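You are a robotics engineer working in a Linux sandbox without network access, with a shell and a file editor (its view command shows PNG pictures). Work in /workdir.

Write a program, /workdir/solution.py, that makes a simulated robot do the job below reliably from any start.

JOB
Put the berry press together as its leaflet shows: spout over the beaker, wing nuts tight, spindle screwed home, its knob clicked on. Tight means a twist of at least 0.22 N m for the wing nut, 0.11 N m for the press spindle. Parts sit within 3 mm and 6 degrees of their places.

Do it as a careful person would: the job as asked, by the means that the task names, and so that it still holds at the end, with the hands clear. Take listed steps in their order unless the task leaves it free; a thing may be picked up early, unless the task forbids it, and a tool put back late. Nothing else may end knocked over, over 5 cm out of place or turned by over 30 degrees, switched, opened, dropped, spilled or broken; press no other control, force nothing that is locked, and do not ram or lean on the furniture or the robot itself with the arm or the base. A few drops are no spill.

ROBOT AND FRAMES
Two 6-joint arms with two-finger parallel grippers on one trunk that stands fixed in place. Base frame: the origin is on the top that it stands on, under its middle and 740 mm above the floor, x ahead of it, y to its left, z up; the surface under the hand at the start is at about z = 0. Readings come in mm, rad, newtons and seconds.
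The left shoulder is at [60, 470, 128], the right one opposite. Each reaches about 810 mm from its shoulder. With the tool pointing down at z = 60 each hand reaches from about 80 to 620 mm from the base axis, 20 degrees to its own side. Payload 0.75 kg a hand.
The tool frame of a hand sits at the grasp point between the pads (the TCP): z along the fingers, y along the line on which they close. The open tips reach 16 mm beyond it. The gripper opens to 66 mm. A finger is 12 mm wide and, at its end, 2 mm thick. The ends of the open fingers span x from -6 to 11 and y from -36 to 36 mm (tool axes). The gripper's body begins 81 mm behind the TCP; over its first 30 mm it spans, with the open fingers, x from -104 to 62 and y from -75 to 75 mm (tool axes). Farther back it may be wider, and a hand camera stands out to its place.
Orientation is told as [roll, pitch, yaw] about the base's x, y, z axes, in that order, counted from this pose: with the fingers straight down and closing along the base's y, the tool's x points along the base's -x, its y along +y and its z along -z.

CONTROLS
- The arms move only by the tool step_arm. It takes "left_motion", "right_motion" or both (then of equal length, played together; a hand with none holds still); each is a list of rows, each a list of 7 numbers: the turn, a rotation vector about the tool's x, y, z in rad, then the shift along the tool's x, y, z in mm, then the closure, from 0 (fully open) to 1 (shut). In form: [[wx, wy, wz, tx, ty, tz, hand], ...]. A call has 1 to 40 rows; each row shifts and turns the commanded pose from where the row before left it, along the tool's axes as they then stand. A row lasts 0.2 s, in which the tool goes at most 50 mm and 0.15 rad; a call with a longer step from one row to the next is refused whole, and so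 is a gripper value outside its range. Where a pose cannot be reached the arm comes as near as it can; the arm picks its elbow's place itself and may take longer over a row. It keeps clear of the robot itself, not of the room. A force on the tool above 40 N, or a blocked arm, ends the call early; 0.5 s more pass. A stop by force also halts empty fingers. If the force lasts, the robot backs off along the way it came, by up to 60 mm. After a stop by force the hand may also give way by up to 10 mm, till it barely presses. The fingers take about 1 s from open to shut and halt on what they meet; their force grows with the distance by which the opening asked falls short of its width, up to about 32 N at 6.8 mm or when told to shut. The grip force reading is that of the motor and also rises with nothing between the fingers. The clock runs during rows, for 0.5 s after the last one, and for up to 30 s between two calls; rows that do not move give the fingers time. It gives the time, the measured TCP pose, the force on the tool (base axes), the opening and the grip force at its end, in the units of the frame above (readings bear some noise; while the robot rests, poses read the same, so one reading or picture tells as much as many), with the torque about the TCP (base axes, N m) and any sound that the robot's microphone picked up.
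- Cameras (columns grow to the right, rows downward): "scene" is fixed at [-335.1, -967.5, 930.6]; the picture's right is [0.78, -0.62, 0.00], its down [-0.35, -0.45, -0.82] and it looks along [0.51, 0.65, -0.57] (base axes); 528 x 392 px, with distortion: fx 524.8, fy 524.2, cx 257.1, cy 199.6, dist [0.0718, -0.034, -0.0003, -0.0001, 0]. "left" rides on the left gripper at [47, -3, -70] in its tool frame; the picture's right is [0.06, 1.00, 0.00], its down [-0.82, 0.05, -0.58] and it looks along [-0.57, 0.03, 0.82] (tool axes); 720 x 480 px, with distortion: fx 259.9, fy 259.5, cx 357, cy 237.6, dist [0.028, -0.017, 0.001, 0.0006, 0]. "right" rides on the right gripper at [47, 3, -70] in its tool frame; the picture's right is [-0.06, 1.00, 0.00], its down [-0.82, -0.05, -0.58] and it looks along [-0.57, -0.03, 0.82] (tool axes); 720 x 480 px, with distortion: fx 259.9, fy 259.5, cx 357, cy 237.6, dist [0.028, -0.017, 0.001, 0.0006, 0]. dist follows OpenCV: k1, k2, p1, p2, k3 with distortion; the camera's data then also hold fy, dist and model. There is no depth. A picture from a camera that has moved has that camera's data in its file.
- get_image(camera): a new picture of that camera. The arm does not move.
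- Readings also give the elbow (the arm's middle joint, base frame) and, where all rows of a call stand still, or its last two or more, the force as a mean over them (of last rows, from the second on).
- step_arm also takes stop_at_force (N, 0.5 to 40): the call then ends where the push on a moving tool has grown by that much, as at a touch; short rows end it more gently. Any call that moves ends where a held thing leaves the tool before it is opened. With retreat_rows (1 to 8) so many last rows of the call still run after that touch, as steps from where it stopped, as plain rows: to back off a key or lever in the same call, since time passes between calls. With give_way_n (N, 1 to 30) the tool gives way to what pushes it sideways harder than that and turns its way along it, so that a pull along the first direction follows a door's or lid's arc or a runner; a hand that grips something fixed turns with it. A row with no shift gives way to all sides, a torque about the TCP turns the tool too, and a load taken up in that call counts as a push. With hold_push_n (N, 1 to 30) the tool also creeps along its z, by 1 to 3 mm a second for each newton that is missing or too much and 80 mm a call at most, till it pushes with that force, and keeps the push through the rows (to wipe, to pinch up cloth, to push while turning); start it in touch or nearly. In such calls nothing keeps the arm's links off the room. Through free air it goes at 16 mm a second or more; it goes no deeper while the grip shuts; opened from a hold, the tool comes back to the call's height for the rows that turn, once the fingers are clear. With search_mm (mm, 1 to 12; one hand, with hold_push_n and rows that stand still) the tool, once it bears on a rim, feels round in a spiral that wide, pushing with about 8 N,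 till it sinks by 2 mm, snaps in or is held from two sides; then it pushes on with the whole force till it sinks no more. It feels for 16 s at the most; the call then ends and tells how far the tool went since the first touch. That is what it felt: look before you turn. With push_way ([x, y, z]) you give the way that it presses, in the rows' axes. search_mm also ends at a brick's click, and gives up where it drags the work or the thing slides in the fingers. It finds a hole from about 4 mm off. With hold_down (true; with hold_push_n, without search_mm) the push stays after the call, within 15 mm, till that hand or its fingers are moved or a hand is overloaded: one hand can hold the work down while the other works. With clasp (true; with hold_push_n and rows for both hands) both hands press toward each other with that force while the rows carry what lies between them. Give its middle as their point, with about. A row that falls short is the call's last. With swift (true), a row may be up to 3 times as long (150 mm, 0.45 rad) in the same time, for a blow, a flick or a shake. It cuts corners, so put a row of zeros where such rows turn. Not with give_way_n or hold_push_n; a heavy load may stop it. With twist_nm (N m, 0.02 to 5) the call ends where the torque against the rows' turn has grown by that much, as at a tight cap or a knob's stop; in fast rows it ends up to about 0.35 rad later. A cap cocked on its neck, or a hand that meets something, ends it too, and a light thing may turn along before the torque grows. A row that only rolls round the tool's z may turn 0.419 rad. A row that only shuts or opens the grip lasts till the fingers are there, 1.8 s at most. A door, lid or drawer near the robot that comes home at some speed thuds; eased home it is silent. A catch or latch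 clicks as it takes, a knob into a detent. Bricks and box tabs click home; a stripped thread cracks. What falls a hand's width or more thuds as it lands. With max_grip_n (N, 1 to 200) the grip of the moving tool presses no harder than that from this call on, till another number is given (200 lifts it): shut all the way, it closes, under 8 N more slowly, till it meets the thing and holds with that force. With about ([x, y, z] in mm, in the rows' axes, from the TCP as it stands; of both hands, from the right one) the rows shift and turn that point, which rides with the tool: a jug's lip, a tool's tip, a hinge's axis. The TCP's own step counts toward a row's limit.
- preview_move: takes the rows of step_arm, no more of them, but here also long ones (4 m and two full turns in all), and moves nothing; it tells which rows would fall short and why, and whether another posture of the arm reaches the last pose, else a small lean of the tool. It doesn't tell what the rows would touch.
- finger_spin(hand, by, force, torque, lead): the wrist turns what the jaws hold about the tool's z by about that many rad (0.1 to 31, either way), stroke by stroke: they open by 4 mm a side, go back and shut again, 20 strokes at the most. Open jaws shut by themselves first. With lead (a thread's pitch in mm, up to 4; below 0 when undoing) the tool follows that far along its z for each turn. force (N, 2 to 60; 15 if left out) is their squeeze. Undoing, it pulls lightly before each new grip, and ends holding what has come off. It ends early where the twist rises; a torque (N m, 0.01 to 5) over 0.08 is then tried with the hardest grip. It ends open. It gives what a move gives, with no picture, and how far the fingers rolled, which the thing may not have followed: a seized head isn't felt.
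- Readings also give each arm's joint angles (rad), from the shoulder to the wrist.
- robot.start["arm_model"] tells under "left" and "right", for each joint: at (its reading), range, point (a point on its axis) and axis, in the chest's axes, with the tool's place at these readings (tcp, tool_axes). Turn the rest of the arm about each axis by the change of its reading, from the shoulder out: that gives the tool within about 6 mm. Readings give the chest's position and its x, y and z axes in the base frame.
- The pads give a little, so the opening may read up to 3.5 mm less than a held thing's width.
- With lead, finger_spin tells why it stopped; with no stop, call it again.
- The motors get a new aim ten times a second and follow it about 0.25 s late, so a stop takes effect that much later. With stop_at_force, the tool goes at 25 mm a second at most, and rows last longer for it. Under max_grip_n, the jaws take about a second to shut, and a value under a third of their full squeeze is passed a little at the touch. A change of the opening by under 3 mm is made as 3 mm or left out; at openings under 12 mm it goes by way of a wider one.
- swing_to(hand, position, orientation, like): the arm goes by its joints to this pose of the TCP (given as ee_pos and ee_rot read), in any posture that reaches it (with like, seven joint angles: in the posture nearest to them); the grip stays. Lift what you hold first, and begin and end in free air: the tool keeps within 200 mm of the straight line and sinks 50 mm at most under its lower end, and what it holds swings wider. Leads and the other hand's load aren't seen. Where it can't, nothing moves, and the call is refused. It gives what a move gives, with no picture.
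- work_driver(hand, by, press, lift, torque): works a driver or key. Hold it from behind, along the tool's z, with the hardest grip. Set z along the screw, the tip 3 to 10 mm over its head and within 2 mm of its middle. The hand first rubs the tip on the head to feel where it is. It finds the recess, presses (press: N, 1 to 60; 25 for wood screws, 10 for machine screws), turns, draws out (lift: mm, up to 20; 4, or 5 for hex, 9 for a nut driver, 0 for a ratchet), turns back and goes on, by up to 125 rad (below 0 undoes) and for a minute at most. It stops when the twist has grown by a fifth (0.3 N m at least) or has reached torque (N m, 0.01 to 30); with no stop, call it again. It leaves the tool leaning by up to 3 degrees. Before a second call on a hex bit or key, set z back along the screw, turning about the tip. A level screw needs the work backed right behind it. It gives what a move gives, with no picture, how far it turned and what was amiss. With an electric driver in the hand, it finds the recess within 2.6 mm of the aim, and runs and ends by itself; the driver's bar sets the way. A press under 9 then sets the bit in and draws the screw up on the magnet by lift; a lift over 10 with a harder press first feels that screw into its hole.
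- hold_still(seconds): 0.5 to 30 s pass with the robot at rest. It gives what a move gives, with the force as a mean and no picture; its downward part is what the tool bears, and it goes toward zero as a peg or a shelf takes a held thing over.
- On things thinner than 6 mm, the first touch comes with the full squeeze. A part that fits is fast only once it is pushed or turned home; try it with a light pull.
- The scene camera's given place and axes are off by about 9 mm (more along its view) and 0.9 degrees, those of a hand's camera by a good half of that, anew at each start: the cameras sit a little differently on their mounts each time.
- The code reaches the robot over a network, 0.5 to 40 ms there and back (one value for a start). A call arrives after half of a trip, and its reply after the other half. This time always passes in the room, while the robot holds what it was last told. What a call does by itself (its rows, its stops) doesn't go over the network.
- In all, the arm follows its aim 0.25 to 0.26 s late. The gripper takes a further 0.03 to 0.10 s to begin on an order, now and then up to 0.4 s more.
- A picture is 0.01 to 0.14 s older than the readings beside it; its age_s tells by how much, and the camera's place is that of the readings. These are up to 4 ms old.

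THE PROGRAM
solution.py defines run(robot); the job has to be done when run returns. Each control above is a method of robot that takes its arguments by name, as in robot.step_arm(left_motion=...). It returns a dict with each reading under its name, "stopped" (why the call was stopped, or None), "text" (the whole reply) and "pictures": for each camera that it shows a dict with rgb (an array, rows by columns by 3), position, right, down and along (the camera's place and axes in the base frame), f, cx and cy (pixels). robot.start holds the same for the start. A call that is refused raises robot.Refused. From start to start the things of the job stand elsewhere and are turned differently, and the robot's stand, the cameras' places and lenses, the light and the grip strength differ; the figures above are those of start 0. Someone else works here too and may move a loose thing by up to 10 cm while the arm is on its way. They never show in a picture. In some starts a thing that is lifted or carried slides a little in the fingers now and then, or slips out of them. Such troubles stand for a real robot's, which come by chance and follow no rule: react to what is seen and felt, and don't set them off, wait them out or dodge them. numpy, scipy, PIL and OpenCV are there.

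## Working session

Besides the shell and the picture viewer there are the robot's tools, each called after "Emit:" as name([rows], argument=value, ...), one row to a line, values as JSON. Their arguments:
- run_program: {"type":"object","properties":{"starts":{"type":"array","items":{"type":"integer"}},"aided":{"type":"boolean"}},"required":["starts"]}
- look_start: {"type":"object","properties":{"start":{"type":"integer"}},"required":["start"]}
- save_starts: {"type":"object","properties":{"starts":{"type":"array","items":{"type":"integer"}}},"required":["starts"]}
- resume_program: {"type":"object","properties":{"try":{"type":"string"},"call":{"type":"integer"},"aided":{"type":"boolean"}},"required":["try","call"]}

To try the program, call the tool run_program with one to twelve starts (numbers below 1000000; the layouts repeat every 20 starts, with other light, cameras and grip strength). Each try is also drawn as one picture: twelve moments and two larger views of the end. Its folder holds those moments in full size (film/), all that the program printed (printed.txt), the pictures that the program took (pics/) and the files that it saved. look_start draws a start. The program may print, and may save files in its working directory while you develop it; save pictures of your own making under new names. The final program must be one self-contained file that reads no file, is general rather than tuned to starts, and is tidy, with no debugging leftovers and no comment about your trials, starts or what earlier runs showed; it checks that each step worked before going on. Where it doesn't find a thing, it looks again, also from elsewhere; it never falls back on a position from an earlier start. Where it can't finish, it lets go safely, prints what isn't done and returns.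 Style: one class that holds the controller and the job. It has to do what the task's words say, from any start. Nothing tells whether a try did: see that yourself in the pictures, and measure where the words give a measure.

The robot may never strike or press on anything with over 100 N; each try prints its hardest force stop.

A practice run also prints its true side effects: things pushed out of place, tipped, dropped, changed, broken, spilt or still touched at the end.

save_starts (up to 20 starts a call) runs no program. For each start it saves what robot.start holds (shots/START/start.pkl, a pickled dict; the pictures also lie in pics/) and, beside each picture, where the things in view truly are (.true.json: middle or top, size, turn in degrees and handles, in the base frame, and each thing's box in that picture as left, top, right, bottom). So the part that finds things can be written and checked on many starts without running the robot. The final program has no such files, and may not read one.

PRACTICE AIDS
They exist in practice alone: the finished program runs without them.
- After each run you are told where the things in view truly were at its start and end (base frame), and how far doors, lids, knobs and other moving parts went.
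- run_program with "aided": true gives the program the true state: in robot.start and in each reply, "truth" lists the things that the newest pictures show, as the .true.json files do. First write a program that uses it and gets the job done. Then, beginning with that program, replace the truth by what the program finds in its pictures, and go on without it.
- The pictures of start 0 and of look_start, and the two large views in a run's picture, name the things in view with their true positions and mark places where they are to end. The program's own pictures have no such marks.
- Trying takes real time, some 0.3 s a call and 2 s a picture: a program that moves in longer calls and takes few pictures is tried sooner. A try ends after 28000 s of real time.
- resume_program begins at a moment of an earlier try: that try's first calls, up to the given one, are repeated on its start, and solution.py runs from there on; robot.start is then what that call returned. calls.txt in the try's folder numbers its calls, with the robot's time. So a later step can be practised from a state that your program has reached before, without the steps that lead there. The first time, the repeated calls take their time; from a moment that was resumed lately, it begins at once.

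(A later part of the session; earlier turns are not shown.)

```bash
cd /workdir && ls && wc -l src/*.py dev.py
```

```text
__pycache__
base0.py
boot.pkl
boot.py
cal
cams4.pkl
cams46.pkl
dev.py
dev0.py
devh.py
ed0.py
exp1.py
exp10.py
exp11.py
exp2.py
exp3.py
exp4.py
exp5.py
exp6.py
exp7.py
exp8.py
exp9.py
fitgeo.py
fric.py
fric2.py
fric3.py
geo.pkl
kin0.py
lay.py
lib.py
lib_find.py
meas.py
mkdev.sh
mklib.sh
mont.py
pics
runs
sfm.pkl
sfm.py
shapes_fit.py
sheet.py
shots
solution.py
src
start0
t1.py
t10.py
t11.py
t12.py
t13.py
t14.py
t15.py
t16.py
t17.py
t18.py
t19.py
t2.py
t20.py
t21.py
t22.py
t23.py
t24.py
t25.py
t26.py
t27.py
t3.py
t4.py
t5.py
t6.py
t7.py
t8.py
t9.py
truth.py
v
   82 src/a_geom.py
  161 src/b_solids.py
  140 src/c_shapes.py
   72 src/d_arm.py
  191 src/e_vision.py
  133 src/f_control.py
  160 src/g_plan.py
  104 src/h_see.py
  211 src/i_find.py
  284 src/j_job.py
   75 dev.py
 1613 total
```

```bash
cd /workdir && cat src/a_geom.py src/b_solids.py src/c_shapes.py
```

```text
"""Puts the berry press together as its leaflet shows.

The hand cameras survey the table and calibrate the arms. Each part is found by fitting its
known shape to the edges in the pictures, is picked up, measured in the hand, set in its place
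and checked. Lengths are in mm, angles in rad, poses are 4 x 4 matrices in the base frame.
"""
from itertools import combinations, product
from types import SimpleNamespace as Record

import cv2
import numpy as np
from scipy import ndimage
from scipy.optimize import least_squares
from scipy.spatial import ConvexHull
from scipy.spatial.transform import Rotation

DEG = np.pi / 180
X, Y, Z = np.eye(3)
HANDS = ("left", "right")


# ---------------------------------------------------------------- poses

def pose(at=(0, 0, 0), rot=None):
    T = np.eye(4)
    T[:3, 3] = at
    if rot is not None:
        T[:3, :3] = rot
    return T


def turn(vector):
    return cv2.Rodrigues(np.asarray(vector, float))[0]


def turn_vector(rot):
    return Rotation.from_matrix(rot[:3, :3]).as_rotvec()


def inv(T):
    return pose(-T[:3, :3].T @ T[:3, 3], T[:3, :3].T)


def apply(T, points):
    return np.asarray(points, float) @ T[:3, :3].T + T[:3, 3]


def unit(v):
    return v / (np.linalg.norm(v, axis=-1, keepdims=True) + 1e-12)


def shifted(T, by):
    return pose(T[:3, 3] + by, T[:3, :3])


def turned(T, vector, about):
    rot = turn(vector)
    return pose(about + rot @ (T[:3, 3] - about), rot @ T[:3, :3])


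def gap(A, B):
    """Distance and angle between two poses."""
    cos = (np.trace(A[:3, :3].T @ B[:3, :3]) - 1) / 2
    return np.linalg.norm(A[:3, 3] - B[:3, 3]), np.arccos(np.clip(cos, -1, 1))


def angle(a, b):
    return np.arccos(np.clip(unit(a) @ unit(b), -1, 1))


def upright(a, b):
    """The smallest turn that takes direction a to direction b."""
    return unit(np.cross(a, b) + 1e-9 * X) * angle(a, b)


def between(A, B, s):
    return pose(A[:3, 3] + s * (B[:3, 3] - A[:3, 3]), A[:3, :3] @ turn(s * turn_vector(inv(A) @ B)))


def wrap(a, period=2 * np.pi):
    return (a + period / 2) % period - period / 2


# ---------------------------------------------------------------- solids
# A solid has a signed distance function and edge samples. A sample is a row of: point, tangent,
# the normals of the two faces that meet there, its length, and whether it is a crease. Creases
# show wherever one of their faces does; other samples only where they form the outline.

def edge_samples(a, b, n1, n2, crease, step):
    a, b = np.asarray(a, float), np.asarray(b, float)
    length = np.linalg.norm(b - a)
    count = int(length / step + 0.77) or 1
    along = (np.arange(count)[:, None] + 0.5) / count
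    return np.c_[a + along * (b - a), np.tile(np.r_[unit(b - a), n1, n2, length / count, crease], (count, 1))]


def polygon_distance(corners, u, v):
    nearest, inside = np.full(u.shape, np.inf), np.zeros(u.shape, bool)
    for (ax, ay), (bx, by) in zip(corners, np.roll(corners, -1, 0)):
        if not ax == bx == 0:
            s = np.clip(((u - ax) * (bx - ax) + (v - ay) * (by - ay)) / ((bx - ax) ** 2 + (by - ay) ** 2), 0, 1)
            nearest = np.minimum(nearest, np.hypot(u - ax - s * (bx - ax), v - ay - s * (by - ay)))
        if ay != by:
            inside ^= ((ay > v) != (by > v)) & (u < ax + (v - ay) * (bx - ax) / (by - ay))
    return np.where(inside, -nearest, nearest)


def outward(corners):
    sides = unit(np.roll(corners, -1, 0) - corners)
    return np.c_[sides[:, 1], -sides[:, 0]]


def placed(samples, distance, T):
    moved = samples.copy()
    moved[:, :3] = apply(T, samples[:, :3])
    moved[:, 3:12] = (samples[:, 3:12].reshape(-1, 3) @ T[:3, :3].T).reshape(-1, 9)
    return Record(samples=moved, distance=distance and (lambda p: distance(apply(inv(T), p))))


def ring_samples(r, z, n1, n2, crease, step):
    count = max(16, int(2 * np.pi * r / step + 0.27))
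    a = (np.arange(count) + 0.5) * 2 * np.pi / count
    out = np.c_[np.cos(a), np.sin(a), 0 * a]
    return np.c_[r * out + z * Z, np.cross(Z, out), n1[0] * out + n1[1] * Z, n2[0] * out + n2[1] * Z,
                 np.full(count, 2 * np.pi * r / count), np.full(count, crease)]


def lathe(profile, T=pose(), step=2.5):
    """A body of revolution; the (radius, height) profile runs anticlockwise."""
    profile = np.array(profile, float)
    normals, samples = outward(profile), []
    for i, (r, z) in enumerate(profile):
        (r2, z2), (nr, nz) = profile[(i + 1) % len(profile)], normals[i]
        if r > 0:
            samples.append(ring_samples(r, z, normals[i - 1], normals[i], normals[i - 1] @ normals[i] < 0.85, step))
        if nr > 0.3:
            count = 24 if r < 15 else 48
            half = np.pi / count
            sides = [[nr * np.cos(half), s * nr * np.sin(half), nz] for s in (-1, 1)]
            limb = edge_samples([r, 0, z], [r2, 0, z2], *sides, False, step)
            samples += [placed(limb, None, pose(rot=turn(2 * half * k * Z))).samples for k in range(count)]
    return placed(np.vstack(samples),
                  lambda p: polygon_distance(profile, np.hypot(p[:, 0], p[:, 1]), p[:, 2]), T)


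def prism(outline, low, high, T=pose(), step=2.5):
    """An anticlockwise outline drawn out along z."""
    outline = np.array(outline, float)
    normals, samples = np.c_[outward(outline), np.zeros(len(outline))], []
    for i, (a, b) in enumerate(zip(outline, np.roll(outline, -1, 0))):
        samples += [edge_samples([*a, low], [*b, low], normals[i], -Z, True, step),
                    edge_samples([*a, high], [*b, high], normals[i], Z, True, step),
                    edge_samples([*a, low], [*a, high], normals[i - 1], normals[i],
                                 normals[i - 1] @ normals[i] < 0.75, step)]

    def distance(p):
        d = np.c_[polygon_distance(outline, p[:, 0], p[:, 1]), np.maximum(low - p[:, 2], p[:, 2] - high)]
        return np.linalg.norm(np.maximum(d, 0), axis=1) + np.minimum(d.max(1), 0)

    return placed(np.vstack(samples), distance, T)


def hull(corners):
    """A convex body that hides things and can be hit, but whose edges are not looked for."""
    planes = ConvexHull(corners).equations
    return Record(samples=np.zeros((0, 14)), corners=np.array(corners, float),
                  distance=lambda p: (p @ planes[:, :3].T + planes[:, 3]).max(1))


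def ring(r, z, T=pose(), face=(0, 1), step=2.5):
    """A circle drawn on a surface."""
    return placed(ring_samples(r, z, face, face, True, step), None, T)


def stroke(a, b, face=Z, T=pose(), step=2.5):
    """A line drawn on a surface."""
    return placed(edge_samples(a, b, face, face, True, step), None, T)


def box(x0, x1, y0, y1, z0, z1):
    return hull(list(product((x0, x1), (y0, y1), (z0, z1))))


def rounded(x0, x1, y0, y1, r):
    centres = [(x1 - r, y1 - r), (x0 + r, y1 - r), (x0 + r, y0 + r), (x1 - r, y0 + r)]
    return [(x + r * np.cos(a), y + r * np.sin(a))
            for k, (x, y) in enumerate(centres) for a in (k + np.linspace(0, 1, 6)) * np.pi / 2]


def shape(*solids, cut=None, cell=1.0):
    """Joins solids into one shape, with a distance grid and a cloud of surface points."""
    def distance(p):
        d = np.min([s.distance(p) for s in solids if s.distance], 0)
        return np.maximum(d, -cut.distance(p)) if cut else d

    samples = np.vstack([s.samples for s in solids])
    samples = samples[abs(distance(samples[:, :3])) < 0.45]
    extent = np.vstack([samples[:, :3]] + [s.corners for s in solids if hasattr(s, "corners")])
    low, high = extent.min(0), extent.max(0)
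    origin = low - 6 * cell
    size = np.ceil((high - low) / cell).astype(int) + 13
    nodes = origin + cell * np.indices(size).reshape(3, -1).T
    grid = np.concatenate([distance(part) for part in np.array_split(nodes, len(nodes) // 20000 + 1)])
    near = abs(grid) < 0.6 * cell
    grid = grid.reshape(size).astype(np.float32)
    normals = unit(np.stack([g.ravel()[near] for g in np.gradient(grid)], 1))
    skin = nodes[near] - grid.ravel()[near, None] * normals
    spacing = np.clip(np.linalg.norm(high - low) / 20, 2.5, 8)
    keep = np.unique(np.floor(skin / spacing).astype(int), axis=0, return_index=True)[1]
    return Record(samples=samples, grid=grid, origin=origin, cell=cell, skin=skin[keep], normals=normals[keep],
                  low=low, high=high, middle=(low + high) / 2,
                  radius=np.linalg.norm(extent - (low + high) / 2, axis=1).max())


def distance_to(body, points):
    """Signed distance of points, given in the shape's own frame."""
    at = (points - body.origin) / body.cell
    inside = np.clip(at, 0, np.array(body.grid.shape) - 1)
    d = ndimage.map_coordinates(body.grid, inside.T, order=1)
    beyond = body.cell * np.linalg.norm(at - inside, axis=1)
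    return np.where(beyond > 0, np.hypot(beyond + 5 * body.cell, np.sqrt(np.maximum(d * d - 25 * body.cell ** 2, 0))), d)


def hidden(points, eye, things):
    """Which points have one of the (shape, pose) things between them and the eye."""
    blocked = np.zeros(len(points), bool)
    reach, way = np.linalg.norm(eye - points, axis=1), unit(eye - points)
    for body, T in things:
        to_middle = apply(T, body.middle) - points
        along = (to_middle * way).sum(1)
        half = np.sqrt(np.maximum(body.radius ** 2 - (to_middle ** 2).sum(1) + along ** 2, 0))
        s, end = np.maximum(along - half, 1.2), np.minimum(along + half, reach)
        start, heading = apply(inv(T), points), way @ T[:3, :3]
        active = np.flatnonzero((s < end) & ~blocked)
        for _ in range(60):
            if not len(active):
                break
            d = distance_to(body, start[active] + s[active, None] * heading[active])
            blocked[active[d < -0.35]] = True
            s[active] += np.maximum(d, 1.0) + 0.35
            active = active[(d >= -0.35) & (s[active] < end[active])]
    return blocked



# ---------------------------------------------------------------- the things and the hand
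# A part's frame has its origin under its axis, z up. The stand's origin lies under the axis of
# the press, its posts stand along x and the beaker's ring lies toward -y.

STANDING = turn(np.pi / 2 * X)
POST, RING, SHOULDER, STUD_TOP = 85.0, -96.0, 165.0, 199.0


def stand_shape():
    post = [(0, 11), (7.5, 11), (7.5, SHOULDER), (3.9, SHOULDER), (3.9, STUD_TOP - 2), (1.9, STUD_TOP), (0, STUD_TOP)]
    lug = [(59.7, 62.2), (66.8, 62.2), (66.8, 74), (63.1, 74), (59.7, 68.6)]
    return shape(prism(rounded(-104.2, 104.2, -130, 69.6, 20), 0, 11, step=4),
                 lathe([(23.3, 11), (28, 11), (28, 18), (23.3, 18)], pose(RING * Y)),
                 lathe([(0, 11), (32.7, 11), (21.8, 19), (21.8, 57.2), (67, 57.2), (67, 62.2), (0, 62.2)], step=4),
                 *[lathe(post, pose(x * X), 4) for x in (-POST, POST)],
                 *[prism(lug, -4.7, 4.7, pose(rot=turn((90 + a) * DEG * Z) @ STANDING))
                   for a in (0, 60, -60, 120, -120, 159, -159)], cell=2)


def board_shape():
    corners = np.array([(1, 1), (-1, 1), (-1, -1), (1, -1)])
    inlay = np.c_[corners * (144.6, 344.6), np.full(4, 9)]
    return shape(prism(corners * (150, 350), 0, 9, step=8),
                 *[stroke(a, b, step=8) for a, b in zip(inlay, np.roll(inlay, 1, 0))], cell=4)


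def leaflet_shape():
    face = [(-96.5, -210, 0), (-96.5, 210, 0), (56, 210, 265), (56, -210, 265)]
    return shape(hull(face + [(96.5, -210, 0), (96.5, 210, 0)]),
                 *[stroke(a, b, (-0.87, 0, 0.5), step=8) for a, b in zip(face, np.roll(face, 1, 0))], cell=8)


def pan_shape():
    spout = [(-12.2, 0), (12.2, 0), (12.2, 21), (9.9, 21), (9.9, 4), (-9.9, 4), (-9.9, 21), (-12.2, 21)]
    return shape(lathe([(0, 0), (58, 0), (58, 21), (55, 21), (55, 4), (0, 4)]),
                 lathe([(0, 4), (3.9, 4), (3.9, 18.5), (1.9, 20.5), (0, 20.5)]),
                 prism(spout, 54, 88, pose(rot=STANDING)), cut=box(-9.8, 9.8, -70, -40, 4.1, 30))


def nut_shape():
    wing = [(7, 2.3), (12.9, 4.1), (19.7, 13.1), (17.7, 22), (12, 20.7), (7.1, 12.2)]
    return shape(lathe([(4.3, 0), (8, 0), (8, 11), (4.3, 11)], step=1.5),
                 *[prism(wing, -1.5, 1.5, pose(rot=turn(a * Z) @ STANDING), 1.5) for a in (0, np.pi)], cell=0.5)


def make_shapes():
    return dict(
        board=board_shape(), leaflet=leaflet_shape(), stand=stand_shape(), pan=pan_shape(), nut=nut_shape(),
        block=shape(prism([(27.4, 27.4), (-27.4, 27.4), (-27.4, -27.4), (27.4, -27.4)], 0, 30), ring(6.6, 30),
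                    cut=lathe([(0, 4), (6.6, 4), (6.6, 40), (0, 40)])),
        beaker=shape(lathe([(0, 0), (22, 0), (25, 41.4), (22, 41.4), (19.1, 4), (0, 4)])),
        disc=shape(lathe([(4.4, 0), (37.5, 0), (37.5, 7.3), (11, 7.3), (11, 24), (4.4, 24)]),
                   *[ring(r, 7.3) for r in (16, 19, 23, 26, 30, 33)]),
        basket=shape(lathe([(40, 0), (45.4, 0), (45.4, 70), (40, 70)]),
                     *[ring(45.5, z, face=(1, 0)) for z in (7.4, 18, 51.8, 62.2)]),
        plate=shape(lathe([(0, 0), (37.3, 0), (37.3, 10.5), (11.8, 10.5), (11.8, 60), (9, 60), (9, 62), (0, 62)])),
        bar=shape(prism(rounded(-103, 103, -14.8, 14.8, 10.4), 0, 18),
                  lathe([(0, 18), (12.7, 18), (12.7, 22), (0, 22)]), ring(6.5, 22),
                  *[ring(5, 18, pose(x * X)) for x in (-POST, POST)]),
        spindle=shape(lathe([(0, 0), (3.7, 0), (4.7, 1), (4.7, 19), (5.6, 21.3), (5.6, 58.3), (14.5, 58.3),
                             (14.5, 75.3), (4.9, 75.3), (4.9, 88.5), (3.4, 90), (0, 90)], step=2), cell=0.7),
        knob=shape(lathe([(0, 0), (25, 0), (27.8, 5.3), (27.8, 15.5), (25.7, 20.9), (0, 23)])),
        finger=shape(hull([(x, y, z) for z, xs, thick in ((16, (-5, 6), 2.5), (-35, (-16, 16), 21),
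                                                          (-58, (-24, 20), 30), (-76, (-24, 20), 30))
                           for x in xs for y in (0, thick)]), box(0, 25, 4, 34, -66, -46), cell=2),
        palm=shape(box(-42, 18, -80, 80, -108, -74), box(-104, 62, -24, 24, -125, -78),
                   box(-40, 40, -40, 40, -200, -100), cell=5),
        robot=shape(box(-50, 50, -50, 50, 0, 700),
                    *[box(-140, 135, y - 102, y + 102, 0, 100) for y in (-470, 470)], cell=12))


def grips(at, across, width, depth, yaws=(0,), cost=0.0):
    """Ways to hold a part: the pads close along a direction on a point, their tips a depth beyond it."""
    return [Record(at=turn(a * Z) @ at, across=turn(a * Z) @ across, width=width, depth=depth, cost=cost) for a in yaws]


ROUND, HALF = np.arange(24) * 15 * DEG, (0, np.pi)
KINDS = dict(
    beaker=Record(yaws=ROUND, pick_yaws=ROUND, force=10, grips=grips(36 * Z, X, 50, 12)),
    pan=Record(yaws=[0], pick_yaws=[0], force=30, grips=grips(14 * Z, X, 7.8, 7, ROUND[:12])),
    disc=Record(yaws=ROUND, pick_yaws=ROUND, force=25, grips=grips(18 * Z, X, 22, 7)),
    basket=Record(yaws=ROUND, pick_yaws=ROUND, force=30, grips=grips((42.7, 0, 58), X, 5.4, 11)),
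    plate=Record(yaws=ROUND, pick_yaws=ROUND, force=25, grips=grips(50 * Z, X, 23.6, 11)),
    bar=Record(yaws=HALF, pick_yaws=HALF, force=30, grips=grips(11.5 * Z, Y, 29.6, 8)),
    nut=Record(yaws=ROUND, pick_yaws=HALF, force=20, grips=grips(14 * Z, X, 39.4, 5)),
    spindle=Record(yaws=ROUND, pick_yaws=ROUND, force=30, grips=grips(66.8 * Z, X, 28.5, 8) + grips(47 * Z, X, 11.2, 5, cost=0.6)),
    knob=Record(yaws=ROUND, pick_yaws=ROUND, force=30, grips=grips(11.5 * Z, X, 55.6, 8)))


def lying(turns, tips=(0,), circle=360):
    """Orientations: tipped about the own x axis by some degrees, then turned in steps about the vertical."""
    return [turn(a * circle / turns * DEG * Z) @ turn(tip * DEG * X) for tip in tips for a in range(turns)]


def looks(colour, turns, tilts=(12, 22)):
    """A colour as logarithms of red over green and green over blue, likely orientations, and tilts on the board's edge."""
    return Record(colour=colour, turns=turns, tilts=tilts)


FACING_US = [turn(a * DEG * Z) for a in range(-24, 25, 3)]
LOOKS = dict(
    board=looks(None, FACING_US, ()), leaflet=looks(None, FACING_US, ()), stand=looks((0.8, 0.09), lying(60), ()),
    bar=looks((0.8, 0.09), lying(40, circle=180), ()), basket=looks((0.22, 0.34), lying(1)),
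    beaker=looks((-0.21, -0.1), lying(1)), block=looks((0.17, 0.35), lying(8, circle=90)),
    disc=looks((0.02, 0.06), lying(1)), pan=looks((0.06, 0.17), lying(36), (9,)), plate=looks((0.14, 0.26), lying(1)),
    knob=looks((0.28, 0.22), lying(1)),
    nut=looks((0.19, 0.58), lying(24, (70, 90, 115, 135)) + lying(12, (0, 180), 180), (25,)),
    spindle=looks((0.01, 0.04), lying(40, (72, 81, 90, 99)), ()))
BOARD_HUE = (0.05, 0.11)
BOARD_TOP, BASE_TOP = 9.0, 20.0
GOOD_FIT, FAIR_FIT, POOR_FIT = 0.42, 0.34, 0.22         # shares of a thing's edges that are found

MARGIN, ROUTE_MARGIN = 3.0, 14.0       # least clearance at the work and on the way
SUNK = 5.5                             # how much lower the table is taken to be in planning
PICK_PLAY, PLACE_PLAY = 8.0, 5.0       # gap between each open finger and the part
PICK_LIFT, BACK_OFF = 40.0, 45.0
POSTURE_DOUBT, READING_DOUBT = 0.3 * DEG, 0.08 * DEG    # joint errors in a new posture and after a look

# Postures of the right arm from which its camera sees the table; the left arm mirrors them.
SURVEY = DEG * np.array([(6, -20, 3, 9, 114, 8), (8, -5, -15, 6, 104, -1), (0, -57, 30, 37, 89, -47),
                         (43, -4, -10, 19, 102, 44), (37, 8, -27, 9, 96, 36), (52, 9, -29, 7, 95, -31),
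                         (39, 14, -37, 1, 115, -101), (38, -9, -4, -2, 101, -42), (52, 1, -24, -14, 115, 91)])


def seat(kind, on, at, contact, lift, play=1.0):
    """A part's place on another, the height above it of the first contact and of the approach, and the aim's play."""
    return Record(kind=kind, on=on, at=np.array(at, float), contact=contact, lift=lift, play=play)


SEATS = [seat("beaker", "stand", (0, RING, 11), 7, 22, 0.7), seat("pan", "stand", (0, 0, 62.2), 12, 27),
         seat("disc", "pan", (0, 0, 4), 17, 32), seat("basket", "stand", (0, 0, 66.2), 8, 38),
         seat("plate", "stand", (0, 0, 90), 46, 61), seat("bar", "stand", (0, 0, SHOULDER), 34, 49),
         seat("nut", "stand", (-POST, 0, 190), 9, 24), seat("nut", "stand", (POST, 0, 190), 9, 24),
         seat("spindle", "bar", (0, 0, 3), 19, 34), seat("knob", "spindle", (0, 0, 76), 14, 29, 0.7)]
NUT_HOME, SPINDLE_HOME = 183.0, 155.5  # heights on the stand
COLLAR, KNOB_TOP = 66.8, 23.0          # heights on the spindle and the knob
NUT_TWIST, SPINDLE_TWIST = 0.31, 0.17  # N m at which the last slow turn ends
ATTEMPTS = 7
```

```bash
cd /workdir && cat src/d_arm.py src/e_vision.py src/f_control.py
```

```text
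# ---------------------------------------------------------------- arm kinematics
# Joint angles turn right-handed about z, y, y, x, y, x; at zero the upper arm stands upright and
# the forearm and the tool point ahead.

UPPER_ARM, FOREARM, HAND_LENGTH = np.array([59.55, 0, 300]), 300.0, 199.9
TOOL_AXES = np.array([[0, 0, 1.0], [0, 1, 0], [-1, 0, 0]])
OPEN = 66.0
DOWN = np.diag([-1.0, 1, -1])
JOINT_LOW = np.array([-3.0, -1.76, -1.47, -2.98, 0.25, -2.98])
JOINT_HIGH = np.array([3.0, 1.16, 1.45, 2.98, 2.13, 2.98])


def chain(shoulder, q):
    """The tool's pose, and the direction of and a point on each joint's axis."""
    r1 = turn(q[0] * Z)
    r2 = r1 @ turn(q[1] * Y)
    r3 = r2 @ turn(q[2] * Y)
    r4 = r3 @ turn(q[3] * X)
    r6 = r4 @ turn(q[4] * Y) @ turn(q[5] * X)
    elbow = shoulder + r2 @ UPPER_ARM
    wrist = elbow + FOREARM * r3[:, 0]
    return (pose(wrist + HAND_LENGTH * r6[:, 0], r6 @ TOOL_AXES),
            np.array([Z, r1[:, 1], r1[:, 1], r3[:, 0], r4[:, 1], r6[:, 0]]),
            np.array([shoulder, shoulder, elbow, wrist, wrist, wrist]))


def joints_for(shoulder, T):
    """Joint angles for a tool pose, and the reach to spare (below 0: too far)."""
    wrist = T[:3, 3] - HAND_LENGTH * T[:3, 2] - shoulder
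    upper, bend = np.linalg.norm(UPPER_ARM), np.arctan2(UPPER_ARM[0], UPPER_ARM[2])
    spare = upper + FOREARM - np.linalg.norm(wrist)
    d = np.clip(upper + FOREARM - spare, 50, upper + FOREARM - 1e-3)
    q1 = np.arctan2(wrist[1], wrist[0])
    q2 = (np.arctan2(np.hypot(*wrist[:2]), wrist[2]) - bend
          - np.arccos((upper ** 2 + d ** 2 - FOREARM ** 2) / (2 * upper * d)))
    q3 = np.pi / 2 + bend - np.arccos((upper ** 2 + FOREARM ** 2 - d ** 2) / (2 * upper * FOREARM))
    m = (turn(q1 * Z) @ turn((q2 + q3) * Y)).T @ T[:3, :3] @ TOOL_AXES.T
    return np.array([q1, q2, q3, np.arctan2(m[1, 0], -m[2, 0]), np.arccos(np.clip(m[0, 0], -1, 1)),
                     np.arctan2(m[0, 1], m[0, 2])]), spare


def twists(axes, points):
    """Columns of (turn, shift at the origin) for turns about the given axes."""
    return np.vstack([axes.T, np.cross(points, axes).T])


def free_twists(axes, point):
    """Columns for three turns about a point and three shifts, all along the given axes."""
    return np.c_[twists(axes, np.tile(point, (3, 1))), np.vstack([np.zeros((3, 3)), axes.T])]



def reach_cost(q, spare):
    """How awkward a posture is; infinite beyond the arm's limits."""
    margin = np.minimum(q - JOINT_LOW, JOINT_HIGH - q).min()
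    if spare < 6 or margin < 0:
        return np.inf
    return max(0, 1 - spare / 40) ** 2 + max(0, 1 - margin / 0.3) ** 2 + 0.05 * q[3] ** 2 + 0.02 * q[5] ** 2


def servo_lead(shoulder, q, way):
    """How far the motors' aim has to lie ahead of the soft joints, against friction and weight."""
    T, axes, points = chain(shoulder, q)
    lever = (axes * np.cross(T[:3, 3] - 110 * T[:3, 2] - points, -Z)).sum(1) / 100
    friction = np.array([0.16, 0.05 + 0.16 * abs(lever[1]), 0.38, 0.13, 0.14, 0.18])
    return (way * friction - lever * [0, 0.25, 0.12, 0.55, 0.46, 0]) * DEG


def eased(count):
    """Fractions of a move that starts and ends gently."""
    return (1 - np.cos(np.pi * np.arange(1, count + 1) / count)) / 2

# ---------------------------------------------------------------- pictures

def new_view(picture, **state):
    """A picture freed of distortion, with the state of the arm that took it."""
    K = np.array([[picture["f"], 0, picture["cx"]], [0, picture["fy"], picture["cy"]], [0, 0, 1]])
    rgb = np.ascontiguousarray(picture["rgb"], np.uint8)
    maps = cv2.initUndistortRectifyMap(K, np.array(picture["dist"], float), None, K, rgb.shape[1::-1], cv2.CV_32FC1)
    rgb = cv2.remap(rgb, *maps, cv2.INTER_LANCZOS4, borderMode=cv2.BORDER_REPLICATE)
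    contrast = contrast_image(rgb)
    return Record(rgb=rgb, contrast=contrast, hue=hue_image(rgb), edges=edge_field(contrast), focal=np.diag(K)[:2], centre=K[:2, 2],
                  size=np.array(rgb.shape[1::-1]), **state)


def project(view, points):
    """Pixels and depths of base-frame points, and which of them lie in the picture."""
    p = apply(inv(view.camera), points)
    depth = np.maximum(p[:, 2], 1)
    pixels = p[:, :2] / depth[:, None] * view.focal + view.centre
    return pixels, depth, (depth > 5) & (pixels > 4).all(1) & (pixels < view.size - 5).all(1)


def rays(view, pixels):
    """Unit rays in the camera's frame."""
    return unit(np.c_[(pixels - view.centre) / view.focal, np.ones(len(pixels))])


def sampled(image, pixels):
    return cv2.remap(image, pixels.astype(np.float32), None, cv2.INTER_LINEAR)


def free_pixels(view, bodies, level):
    """A mask of the pixels whose rays come down to a level without meeting the fingers or the bodies."""
    coarse = view.size // 6
    pixels = (np.indices(coarse[::-1]).reshape(2, -1).T[:, ::-1] + 0.5) * view.size / coarse
    eye, ways = view.camera[:3, 3], rays(view, pixels) @ view.camera[:3, :3].T
    ends = eye + ways * np.minimum((eye[2] - level) / np.maximum(-ways[:, 2:], 1e-3), 1000)
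    blocked = hidden(ends, eye, view.fingers + bodies).reshape(coarse[::-1]).astype(np.float32)
    return cv2.resize(blocked, tuple(view.size)) < 0.05


def contrast_image(rgb):
    """Brightness and two colour differences; colour counts for more, since shadows have none."""
    r, g, b = np.moveaxis(rgb.astype(np.float32), 2, 0)
    return cv2.GaussianBlur(np.dstack([(r + g + b) / 3, 1.3 * (r - g), (r + g) / 2 - b]), (0, 0), 0.6)


def facing(body, T, eye):
    """The indices of the samples that make an edge as seen from the eye."""
    s = body.samples
    to_eye = unit(apply(inv(T), eye) - s[:, :3])
    f1, f2 = (s[:, 6:9] * to_eye).sum(1), (s[:, 9:12] * to_eye).sum(1)
    return np.flatnonzero((f1 * f2 < 0) | ((s[:, 13] > 0) & (np.minimum(f1, f2) > 0.05)))


def outline(view, body, T, others=(), spacing=3.0):
    """The edge samples of a shape that a view should show."""
    s, eye = body.samples, view.camera[:3, 3]
    index = facing(body, T, eye)
    points = apply(T, s[index, :3])
    pixels, depth, seen = project(view, points)
    along = project(view, points + 0.05 * s[index, 3:6] @ T[:3, :3].T)[0] - pixels
    length = 20 * np.linalg.norm(along, axis=1) * s[index, 12]
    stride = np.maximum(1, spacing // np.maximum(length, 0.5)).astype(int)
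    seen &= index % stride == 0
    seen[seen] = ~hidden(points[seen], eye, [(body, T), *others])
    return Record(local=s[index[seen], :3], pixels=pixels[seen], normals=unit(along[seen]) @ [[0, 1], [-1, 0]],
                  weight=np.minimum(length * stride / 4, 1.5)[seen])


def find_edges(view, edges, reach, keep=4):
    """Adds the strongest colour steps across each sample: their offsets (px) and strengths (0 to 1)."""
    n = len(edges.pixels)
    edges.offsets, edges.strength = np.zeros((n, keep)), np.zeros((n, keep))
    if not n:
        return edges
    s = np.arange(-reach - 1, reach + 1.01, 0.5)
    across = edges.pixels[:, None] + s[:, None] * edges.normals[:, None]
    side = (edges.normals @ [[0, 1], [-1, 0]])[:, None]
    colours = sum(cv2.remap(view.contrast, (across + k * side).astype(np.float32), None, cv2.INTER_CUBIC,
                            borderMode=cv2.BORDER_REPLICATE) for k in (-1.5, 0, 1.5)) / 3
    step = np.linalg.norm(colours[:, 2:] - colours[:, :-2], axis=2)
    before, here, after = step[:, :-2], step[:, 1:-1], step[:, 2:]
    strength = np.where((here >= before) & (here > after), np.maximum(here - 2, 0) / (here + 4), 0)
    offsets = s[2:-2] + 0.25 * (before - after) / np.minimum(before - 2 * here + after, -1e-6)
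    best = np.argsort(-strength * np.exp(-0.5 * (s[2:-2] / reach) ** 2), axis=1)[:, :keep]
    edges.offsets, edges.strength = np.take_along_axis(offsets, best, 1), np.take_along_axis(strength, best, 1)
    return edges


def edge_equations(view, edges, T, sigma):
    """Normal equations for a twist of the shape against the camera, and how well its edges agree."""
    points = apply(T, edges.local)
    pixels, depth, _ = project(view, points)
    errors = edges.offsets - ((pixels - edges.pixels) * edges.normals).sum(1)[:, None]
    likely = edges.strength ** 2 * np.exp(-0.5 * (errors / sigma) ** 2)
    total = likely.sum(1)
    error = (likely * errors).sum(1) / (total + 1e-9)
    weight = edges.weight * total / (total + 0.12) / (0.7 + 0.25 * sigma ** 2)
    p = apply(inv(view.camera), points)
    slope = np.c_[edges.normals, -(edges.normals * p[:, :2]).sum(1) / depth] * (view.focal[0] / depth)[:, None]
    slope = slope @ view.camera[:3, :3].T
    J = np.c_[np.cross(points, slope), slope]
    agreement = (edges.strength * np.exp(-0.5 * (errors / 0.9) ** 2)).max(1, initial=0)
    return J.T @ (weight[:, None] * J), J.T @ (weight * error), agreement


def edge_field(contrast):
    """Per pixel: the strength of a thin edge, and that times the cosine and sine of twice its direction."""
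    dx, dy = (cv2.Sobel(contrast, cv2.CV_32F, *order, scale=1 / 8) for order in ((1, 0), (0, 1)))
    strongest = (dx * dx + dy * dy).argmax(2)[..., None]
    dx, dy = (np.take_along_axis(d, strongest, 2)[..., 0] for d in (dx, dy))
    step, twice = np.hypot(dx, dy), 2 * np.arctan2(dx, -dy)
    thin = cv2.Canny((20 * dx).astype(np.int16), (20 * dy).astype(np.int16), 50, 90, L2gradient=True) > 0
    strength = thin * np.maximum(step - 2, 0) / (step + 4)
    return np.dstack([strength, strength * np.cos(twice), strength * np.sin(twice)]).astype(np.float32)


def hue_image(rgb):
    logs = np.log(cv2.GaussianBlur(rgb, (0, 0), 1).astype(np.float32) + 8)
    return logs[..., :2] - logs[..., 1:]


def colour_fit(hue, colour):
    """How well hues fit a colour, which glare may have paled."""
    colour = np.array(colour, np.float32)
    share = np.clip(hue @ colour / (colour @ colour), 0.7, 1.4)[..., None]
    return np.exp(-0.5 * ((hue - share * colour) ** 2).sum(-1) / float(0.05 + 0.1 * np.linalg.norm(colour)) ** 2)


def edge_votes(view, field, body, T, shifts, most=70):
    """For each shift of a shape: the edge strength along its edges, and their length in free pixels."""
    eye, rot = view.camera[:3, 3], view.camera[:3, :3]
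    s = body.samples[facing(body, T, eye)]
    s = s[np.searchsorted(np.cumsum(s[:, 12]), (np.arange(most) + 0.5) / most * s[:, 12].sum())]
    s = s[~hidden(apply(T, s[:, :3]), eye, [(body, T)])]
    if not len(s):
        return np.zeros((2, len(shifts)))
    x, y, z = ((shifts @ rot).T[:, :, None] + apply(inv(view.camera) @ T, s[:, :3]).T[:, None]).astype(np.float32)
    tx, ty, tz = (s[:, 3:6] @ T[:3, :3].T @ rot).T.astype(np.float32)
    z = np.maximum(z, 1)
    x, y = x / z, y / z
    du, dv = tx - tz * x, ty - tz * y
    found = sampled(field, np.dstack([x, y]) * view.focal + view.centre)
    length = np.hypot(du, dv) + 1e-6
    weight = length * np.minimum(300 / z, 1.5)
    votes = (found[..., 1] * (du * du - dv * dv) + found[..., 2] * 2 * du * dv) / length ** 2
    return np.array([(weight * np.minimum(votes, 0.7)).sum(1), (weight * found[..., 0]).sum(1)]) / len(s)


def features(view):
    """Rays and descriptors of the picture's spots that are not on the fingers."""
    sift = cv2.SIFT_create(2500, contrastThreshold=0.015, enable_precise_upscale=True)
    spots, descriptors = sift.detectAndCompute(cv2.cvtColor(view.rgb, cv2.COLOR_RGB2GRAY),
                                               free_pixels(view, [], 0).astype(np.uint8))
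    return rays(view, np.array([spot.pt for spot in spots])), np.sqrt(descriptors / descriptors.sum(1, keepdims=True))


def shared_rays(first, second):
    """Pairs of rays that two pictures' features have in common."""
    (a, da), (b, db) = first, second
    likeness = da @ db.T
    rows, best = np.arange(len(a)), likeness.argmax(1)
    top, mutual = likeness[rows, best], likeness.argmax(0)[best] == rows
    likeness[rows, best] = 0
    good = mutual & (1 - top < 0.55 * (1 - likeness.max(1)))
    a, b = a[good], b[best[good]]
    if len(a) < 12:
        return a[:0], b[:0]
    fitting = cv2.findEssentialMat(a[:, :2] / a[:, 2:], b[:, :2] / b[:, 2:], np.eye(3), cv2.RANSAC, 0.999, 0.005)[1]
    keep = np.flatnonzero(fitting) if fitting is not None and fitting.sum() >= 12 else rows[:0]
    keep = keep[::len(keep) // 100 + 1]
    return a[keep], b[keep]


def ray_equations(match, sigma):
    """Normal equations for a twist of the first camera that makes shared rays meet."""
    A, B = match.first.camera, match.second.camera
    a, b, base = match.a @ A[:3, :3].T, match.b @ B[:3, :3].T, A[:3, 3] - B[:3, 3]
    scale = match.first.focal[0] / np.linalg.norm(np.c_[np.cross(base, a), np.cross(base, b)], axis=1)
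    normal = np.cross(a, b)
    error = normal @ base * scale
    J = np.c_[np.cross(A[:3, 3], normal) + np.cross(a, np.cross(b, base)), normal] * scale[:, None]
    weight = 1 / (0.4 * sigma ** 2 + error ** 2)
    return J.T @ (weight[:, None] * J), -J.T @ (weight * error)


def doubt(degrees, mm, yaw=None, height=None):
    """How far a thing may be turned and shifted from where it is taken to be."""
    return np.array([degrees * DEG, degrees * DEG, (degrees if yaw is None else yaw) * DEG,
                     mm, mm, mm if height is None else height])


class Trouble(Exception):
    """A step did not work as planned."""


class PressJob:
    """The controller of both arms and the job that they do."""

    def __init__(self, robot):
        self.robot, self.reading = robot, robot.start
        self.shapes = make_shapes()
        self.arms = [self.new_arm("left", 1), self.new_arm("right", -1)]
        self.things = {name: Record(name=name, kind=kind, shape=self.shapes[kind], pose=None, base=None, lost=False)
                       for kind in LOOKS for name in ([kind, "other nut"] if kind == "nut" else [kind])}
        self.matches, self.clicked = [], False

    def new_arm(self, name, side):
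        """An arm's state. Its joint offsets and its camera's mount are calibrated from pictures."""
        picture = self.robot.start["pictures"][name]
        rot = Rotation.from_euler("xyz", self.reading[name + "_ee_rot"]).as_matrix() @ DOWN
        camera = Rotation.from_matrix(np.c_[picture["right"], picture["down"], picture["along"]]).as_matrix()
        return Record(name=name, side=side, shoulder=np.array([60, 470 * side, 128.0]),
                      signs=np.array([-side, 1, 1, -side, 1, -side]), offsets=np.zeros(6),
                      mount=pose([47.2, -2.84 * side, -70], rot.T @ camera), aim=None, goal=None,
                      way=np.zeros(6), lead=np.zeros((2, 6)), noise=np.zeros(6), doubt=POSTURE_DOUBT, closure=0.0, held=None, cast=np.zeros(2))

    # ------------------------------------------------------------ moving

    def call(self, control, **arguments):
        self.reading = getattr(self.robot, control)(**arguments)
        self.clicked |= "heard: snap" in self.reading["text"]
        return self.reading["stopped"]

    def read_joints(self, arm):
        angles = np.array(self.reading[arm.name + "_joint angles"])
        return angles[[0, 1, 3, 4, 5, 6]] * arm.signs - [0, 0, np.pi / 2, 0, 0, 0]

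    def joints(self, arm):
        return self.read_joints(arm) + arm.offsets + arm.noise

    def tool(self, arm):
        return chain(arm.shoulder, self.joints(arm))[0]

    def goal(self, arm):
        return chain(arm.shoulder, arm.goal)[0]

    def width(self, arm):
        return self.reading[arm.name + "_width"]

    def aim_for(self, arm, q):
        learned = (arm.lead[0] * (1 - arm.way) + arm.lead[1] * (1 + arm.way)) / 2
        return chain(arm.shoulder, q - arm.offsets - arm.noise + learned + servo_lead(arm.shoulder, q, arm.way))[0]

    def rebase(self, arm):
        """Takes up the arm's present pose after a stop, which sets its command to that pose."""
        arm.goal, arm.way = self.joints(arm), np.zeros(6)
        arm.aim = chain(arm.shoulder, self.read_joints(arm))[0]

    def sync(self, arm):
        """Sets the commanded pose, on which all rows build, to the pose that the arm has."""
        self.rebase(arm)
        arm.aim = self.aim_for(arm, arm.goal)
        try:
            self.call("swing_to", hand=arm.name, position=arm.aim[:3, 3].tolist(),
                      orientation=Rotation.from_matrix(arm.aim[:3, :3] @ DOWN).as_euler("xyz").tolist(),
                      like=list(self.reading[arm.name + "_joint angles"]))
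        except self.robot.Refused:
            self.rebase(arm)

    def play(self, arm, path, rest=1, **options):
        """Follows a path of true joint angles. Returns why it was stopped, if it was."""
        rows = []
        for q in path:
            arm.way = np.clip(arm.way + (q - arm.goal) / 0.0008, -1, 1)
            aim = self.aim_for(arm, q)
            count = int(max(np.divide(gap(arm.aim, aim), (48, 0.145)))) + 1
            for left in range(count, 0, -1):
                following = between(arm.aim, aim, 1 / left)
                step = inv(arm.aim) @ following
                rows.append([*turn_vector(step), *step[:3, 3], arm.closure])
                arm.aim = following
            arm.goal = q
        rows += [[0] * 6 + [arm.closure]] * rest
        for first in range(0, len(rows), 40):
            motion = np.array(rows[first:first + 40], float).tolist()
            stopped = self.call("step_arm", **{arm.name + "_motion": motion}, **options)
            if stopped:
                self.rebase(arm)
                return stopped
        if len(path) and max(np.divide(gap(self.tool(arm), self.goal(arm)), (25, 7 * DEG))) > 1:
            self.sync(arm)
            return "it fell short of its aim"
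        return None

    def sweep(self, arm, start, end, pace=1.0):
        """The path from one set of joint angles to another."""
        marks = [chain(arm.shoulder, q)[0] for q in np.linspace(start, end, 6)]
        rows = sum(max(np.divide(gap(a, b), (30, 0.09))) for a, b in zip(marks, marks[1:]))
        return [start + s * (end - start) for s in eased(int(rows / pace) + 2)]

    def line(self, arm, start, end, step=12.0):
        """The path on which the tool goes straight from one pose to another."""
        rows = int(max(np.divide(gap(start, end), (step, step / 200)))) + 2
        path = [joints_for(arm.shoulder, between(start, end, s)) for s in eased(rows)]
        if min(spare for _, spare in path) < -2 or abs(np.diff([q for q, _ in path], axis=0)).max() > 1:
            raise Trouble("a straight move is out of reach")
        return [q for q, _ in path]

    def follow(self, arm, path, **options):
        stopped = self.play(arm, path, **options)
        if stopped:
            raise Trouble(f"the {arm.name} arm was stopped: {stopped}")

    def slide(self, arm, T, step=12.0, free=True):
        """Moves the tool straight to a pose. Free moves teach how far each motor has to lead its joint."""
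        start = arm.goal = self.joints(arm)
        self.follow(arm, self.line(arm, self.goal(arm), T, step))
        if free:
            miss, moved = arm.goal - self.joints(arm), self.joints(arm) - start
            telling = (abs(arm.way) == 1) & ((moved * arm.way > 0.1 * DEG) | (miss * arm.way > 0))
            arm.lead = np.clip(arm.lead + telling * miss * (0.5 + 0.25 * np.outer((-1, 1), arm.way)), -1.5 * DEG, 1.5 * DEG)

    def settle(self, arm, within=1.0, point=(0, 0, 0), tries=4):
        T = self.goal(arm)
        for _ in range(tries):
            if np.linalg.norm(apply(self.tool(arm), point) - apply(T, point)) < within:
                break
            self.slide(arm, T)

    def set_opening(self, arm, opening, force=200):
        arm.closure = float(np.clip(1 - opening / OPEN, 0, 1))
        self.play(arm, [], rest=2 if opening else 4, max_grip_n=force)
```

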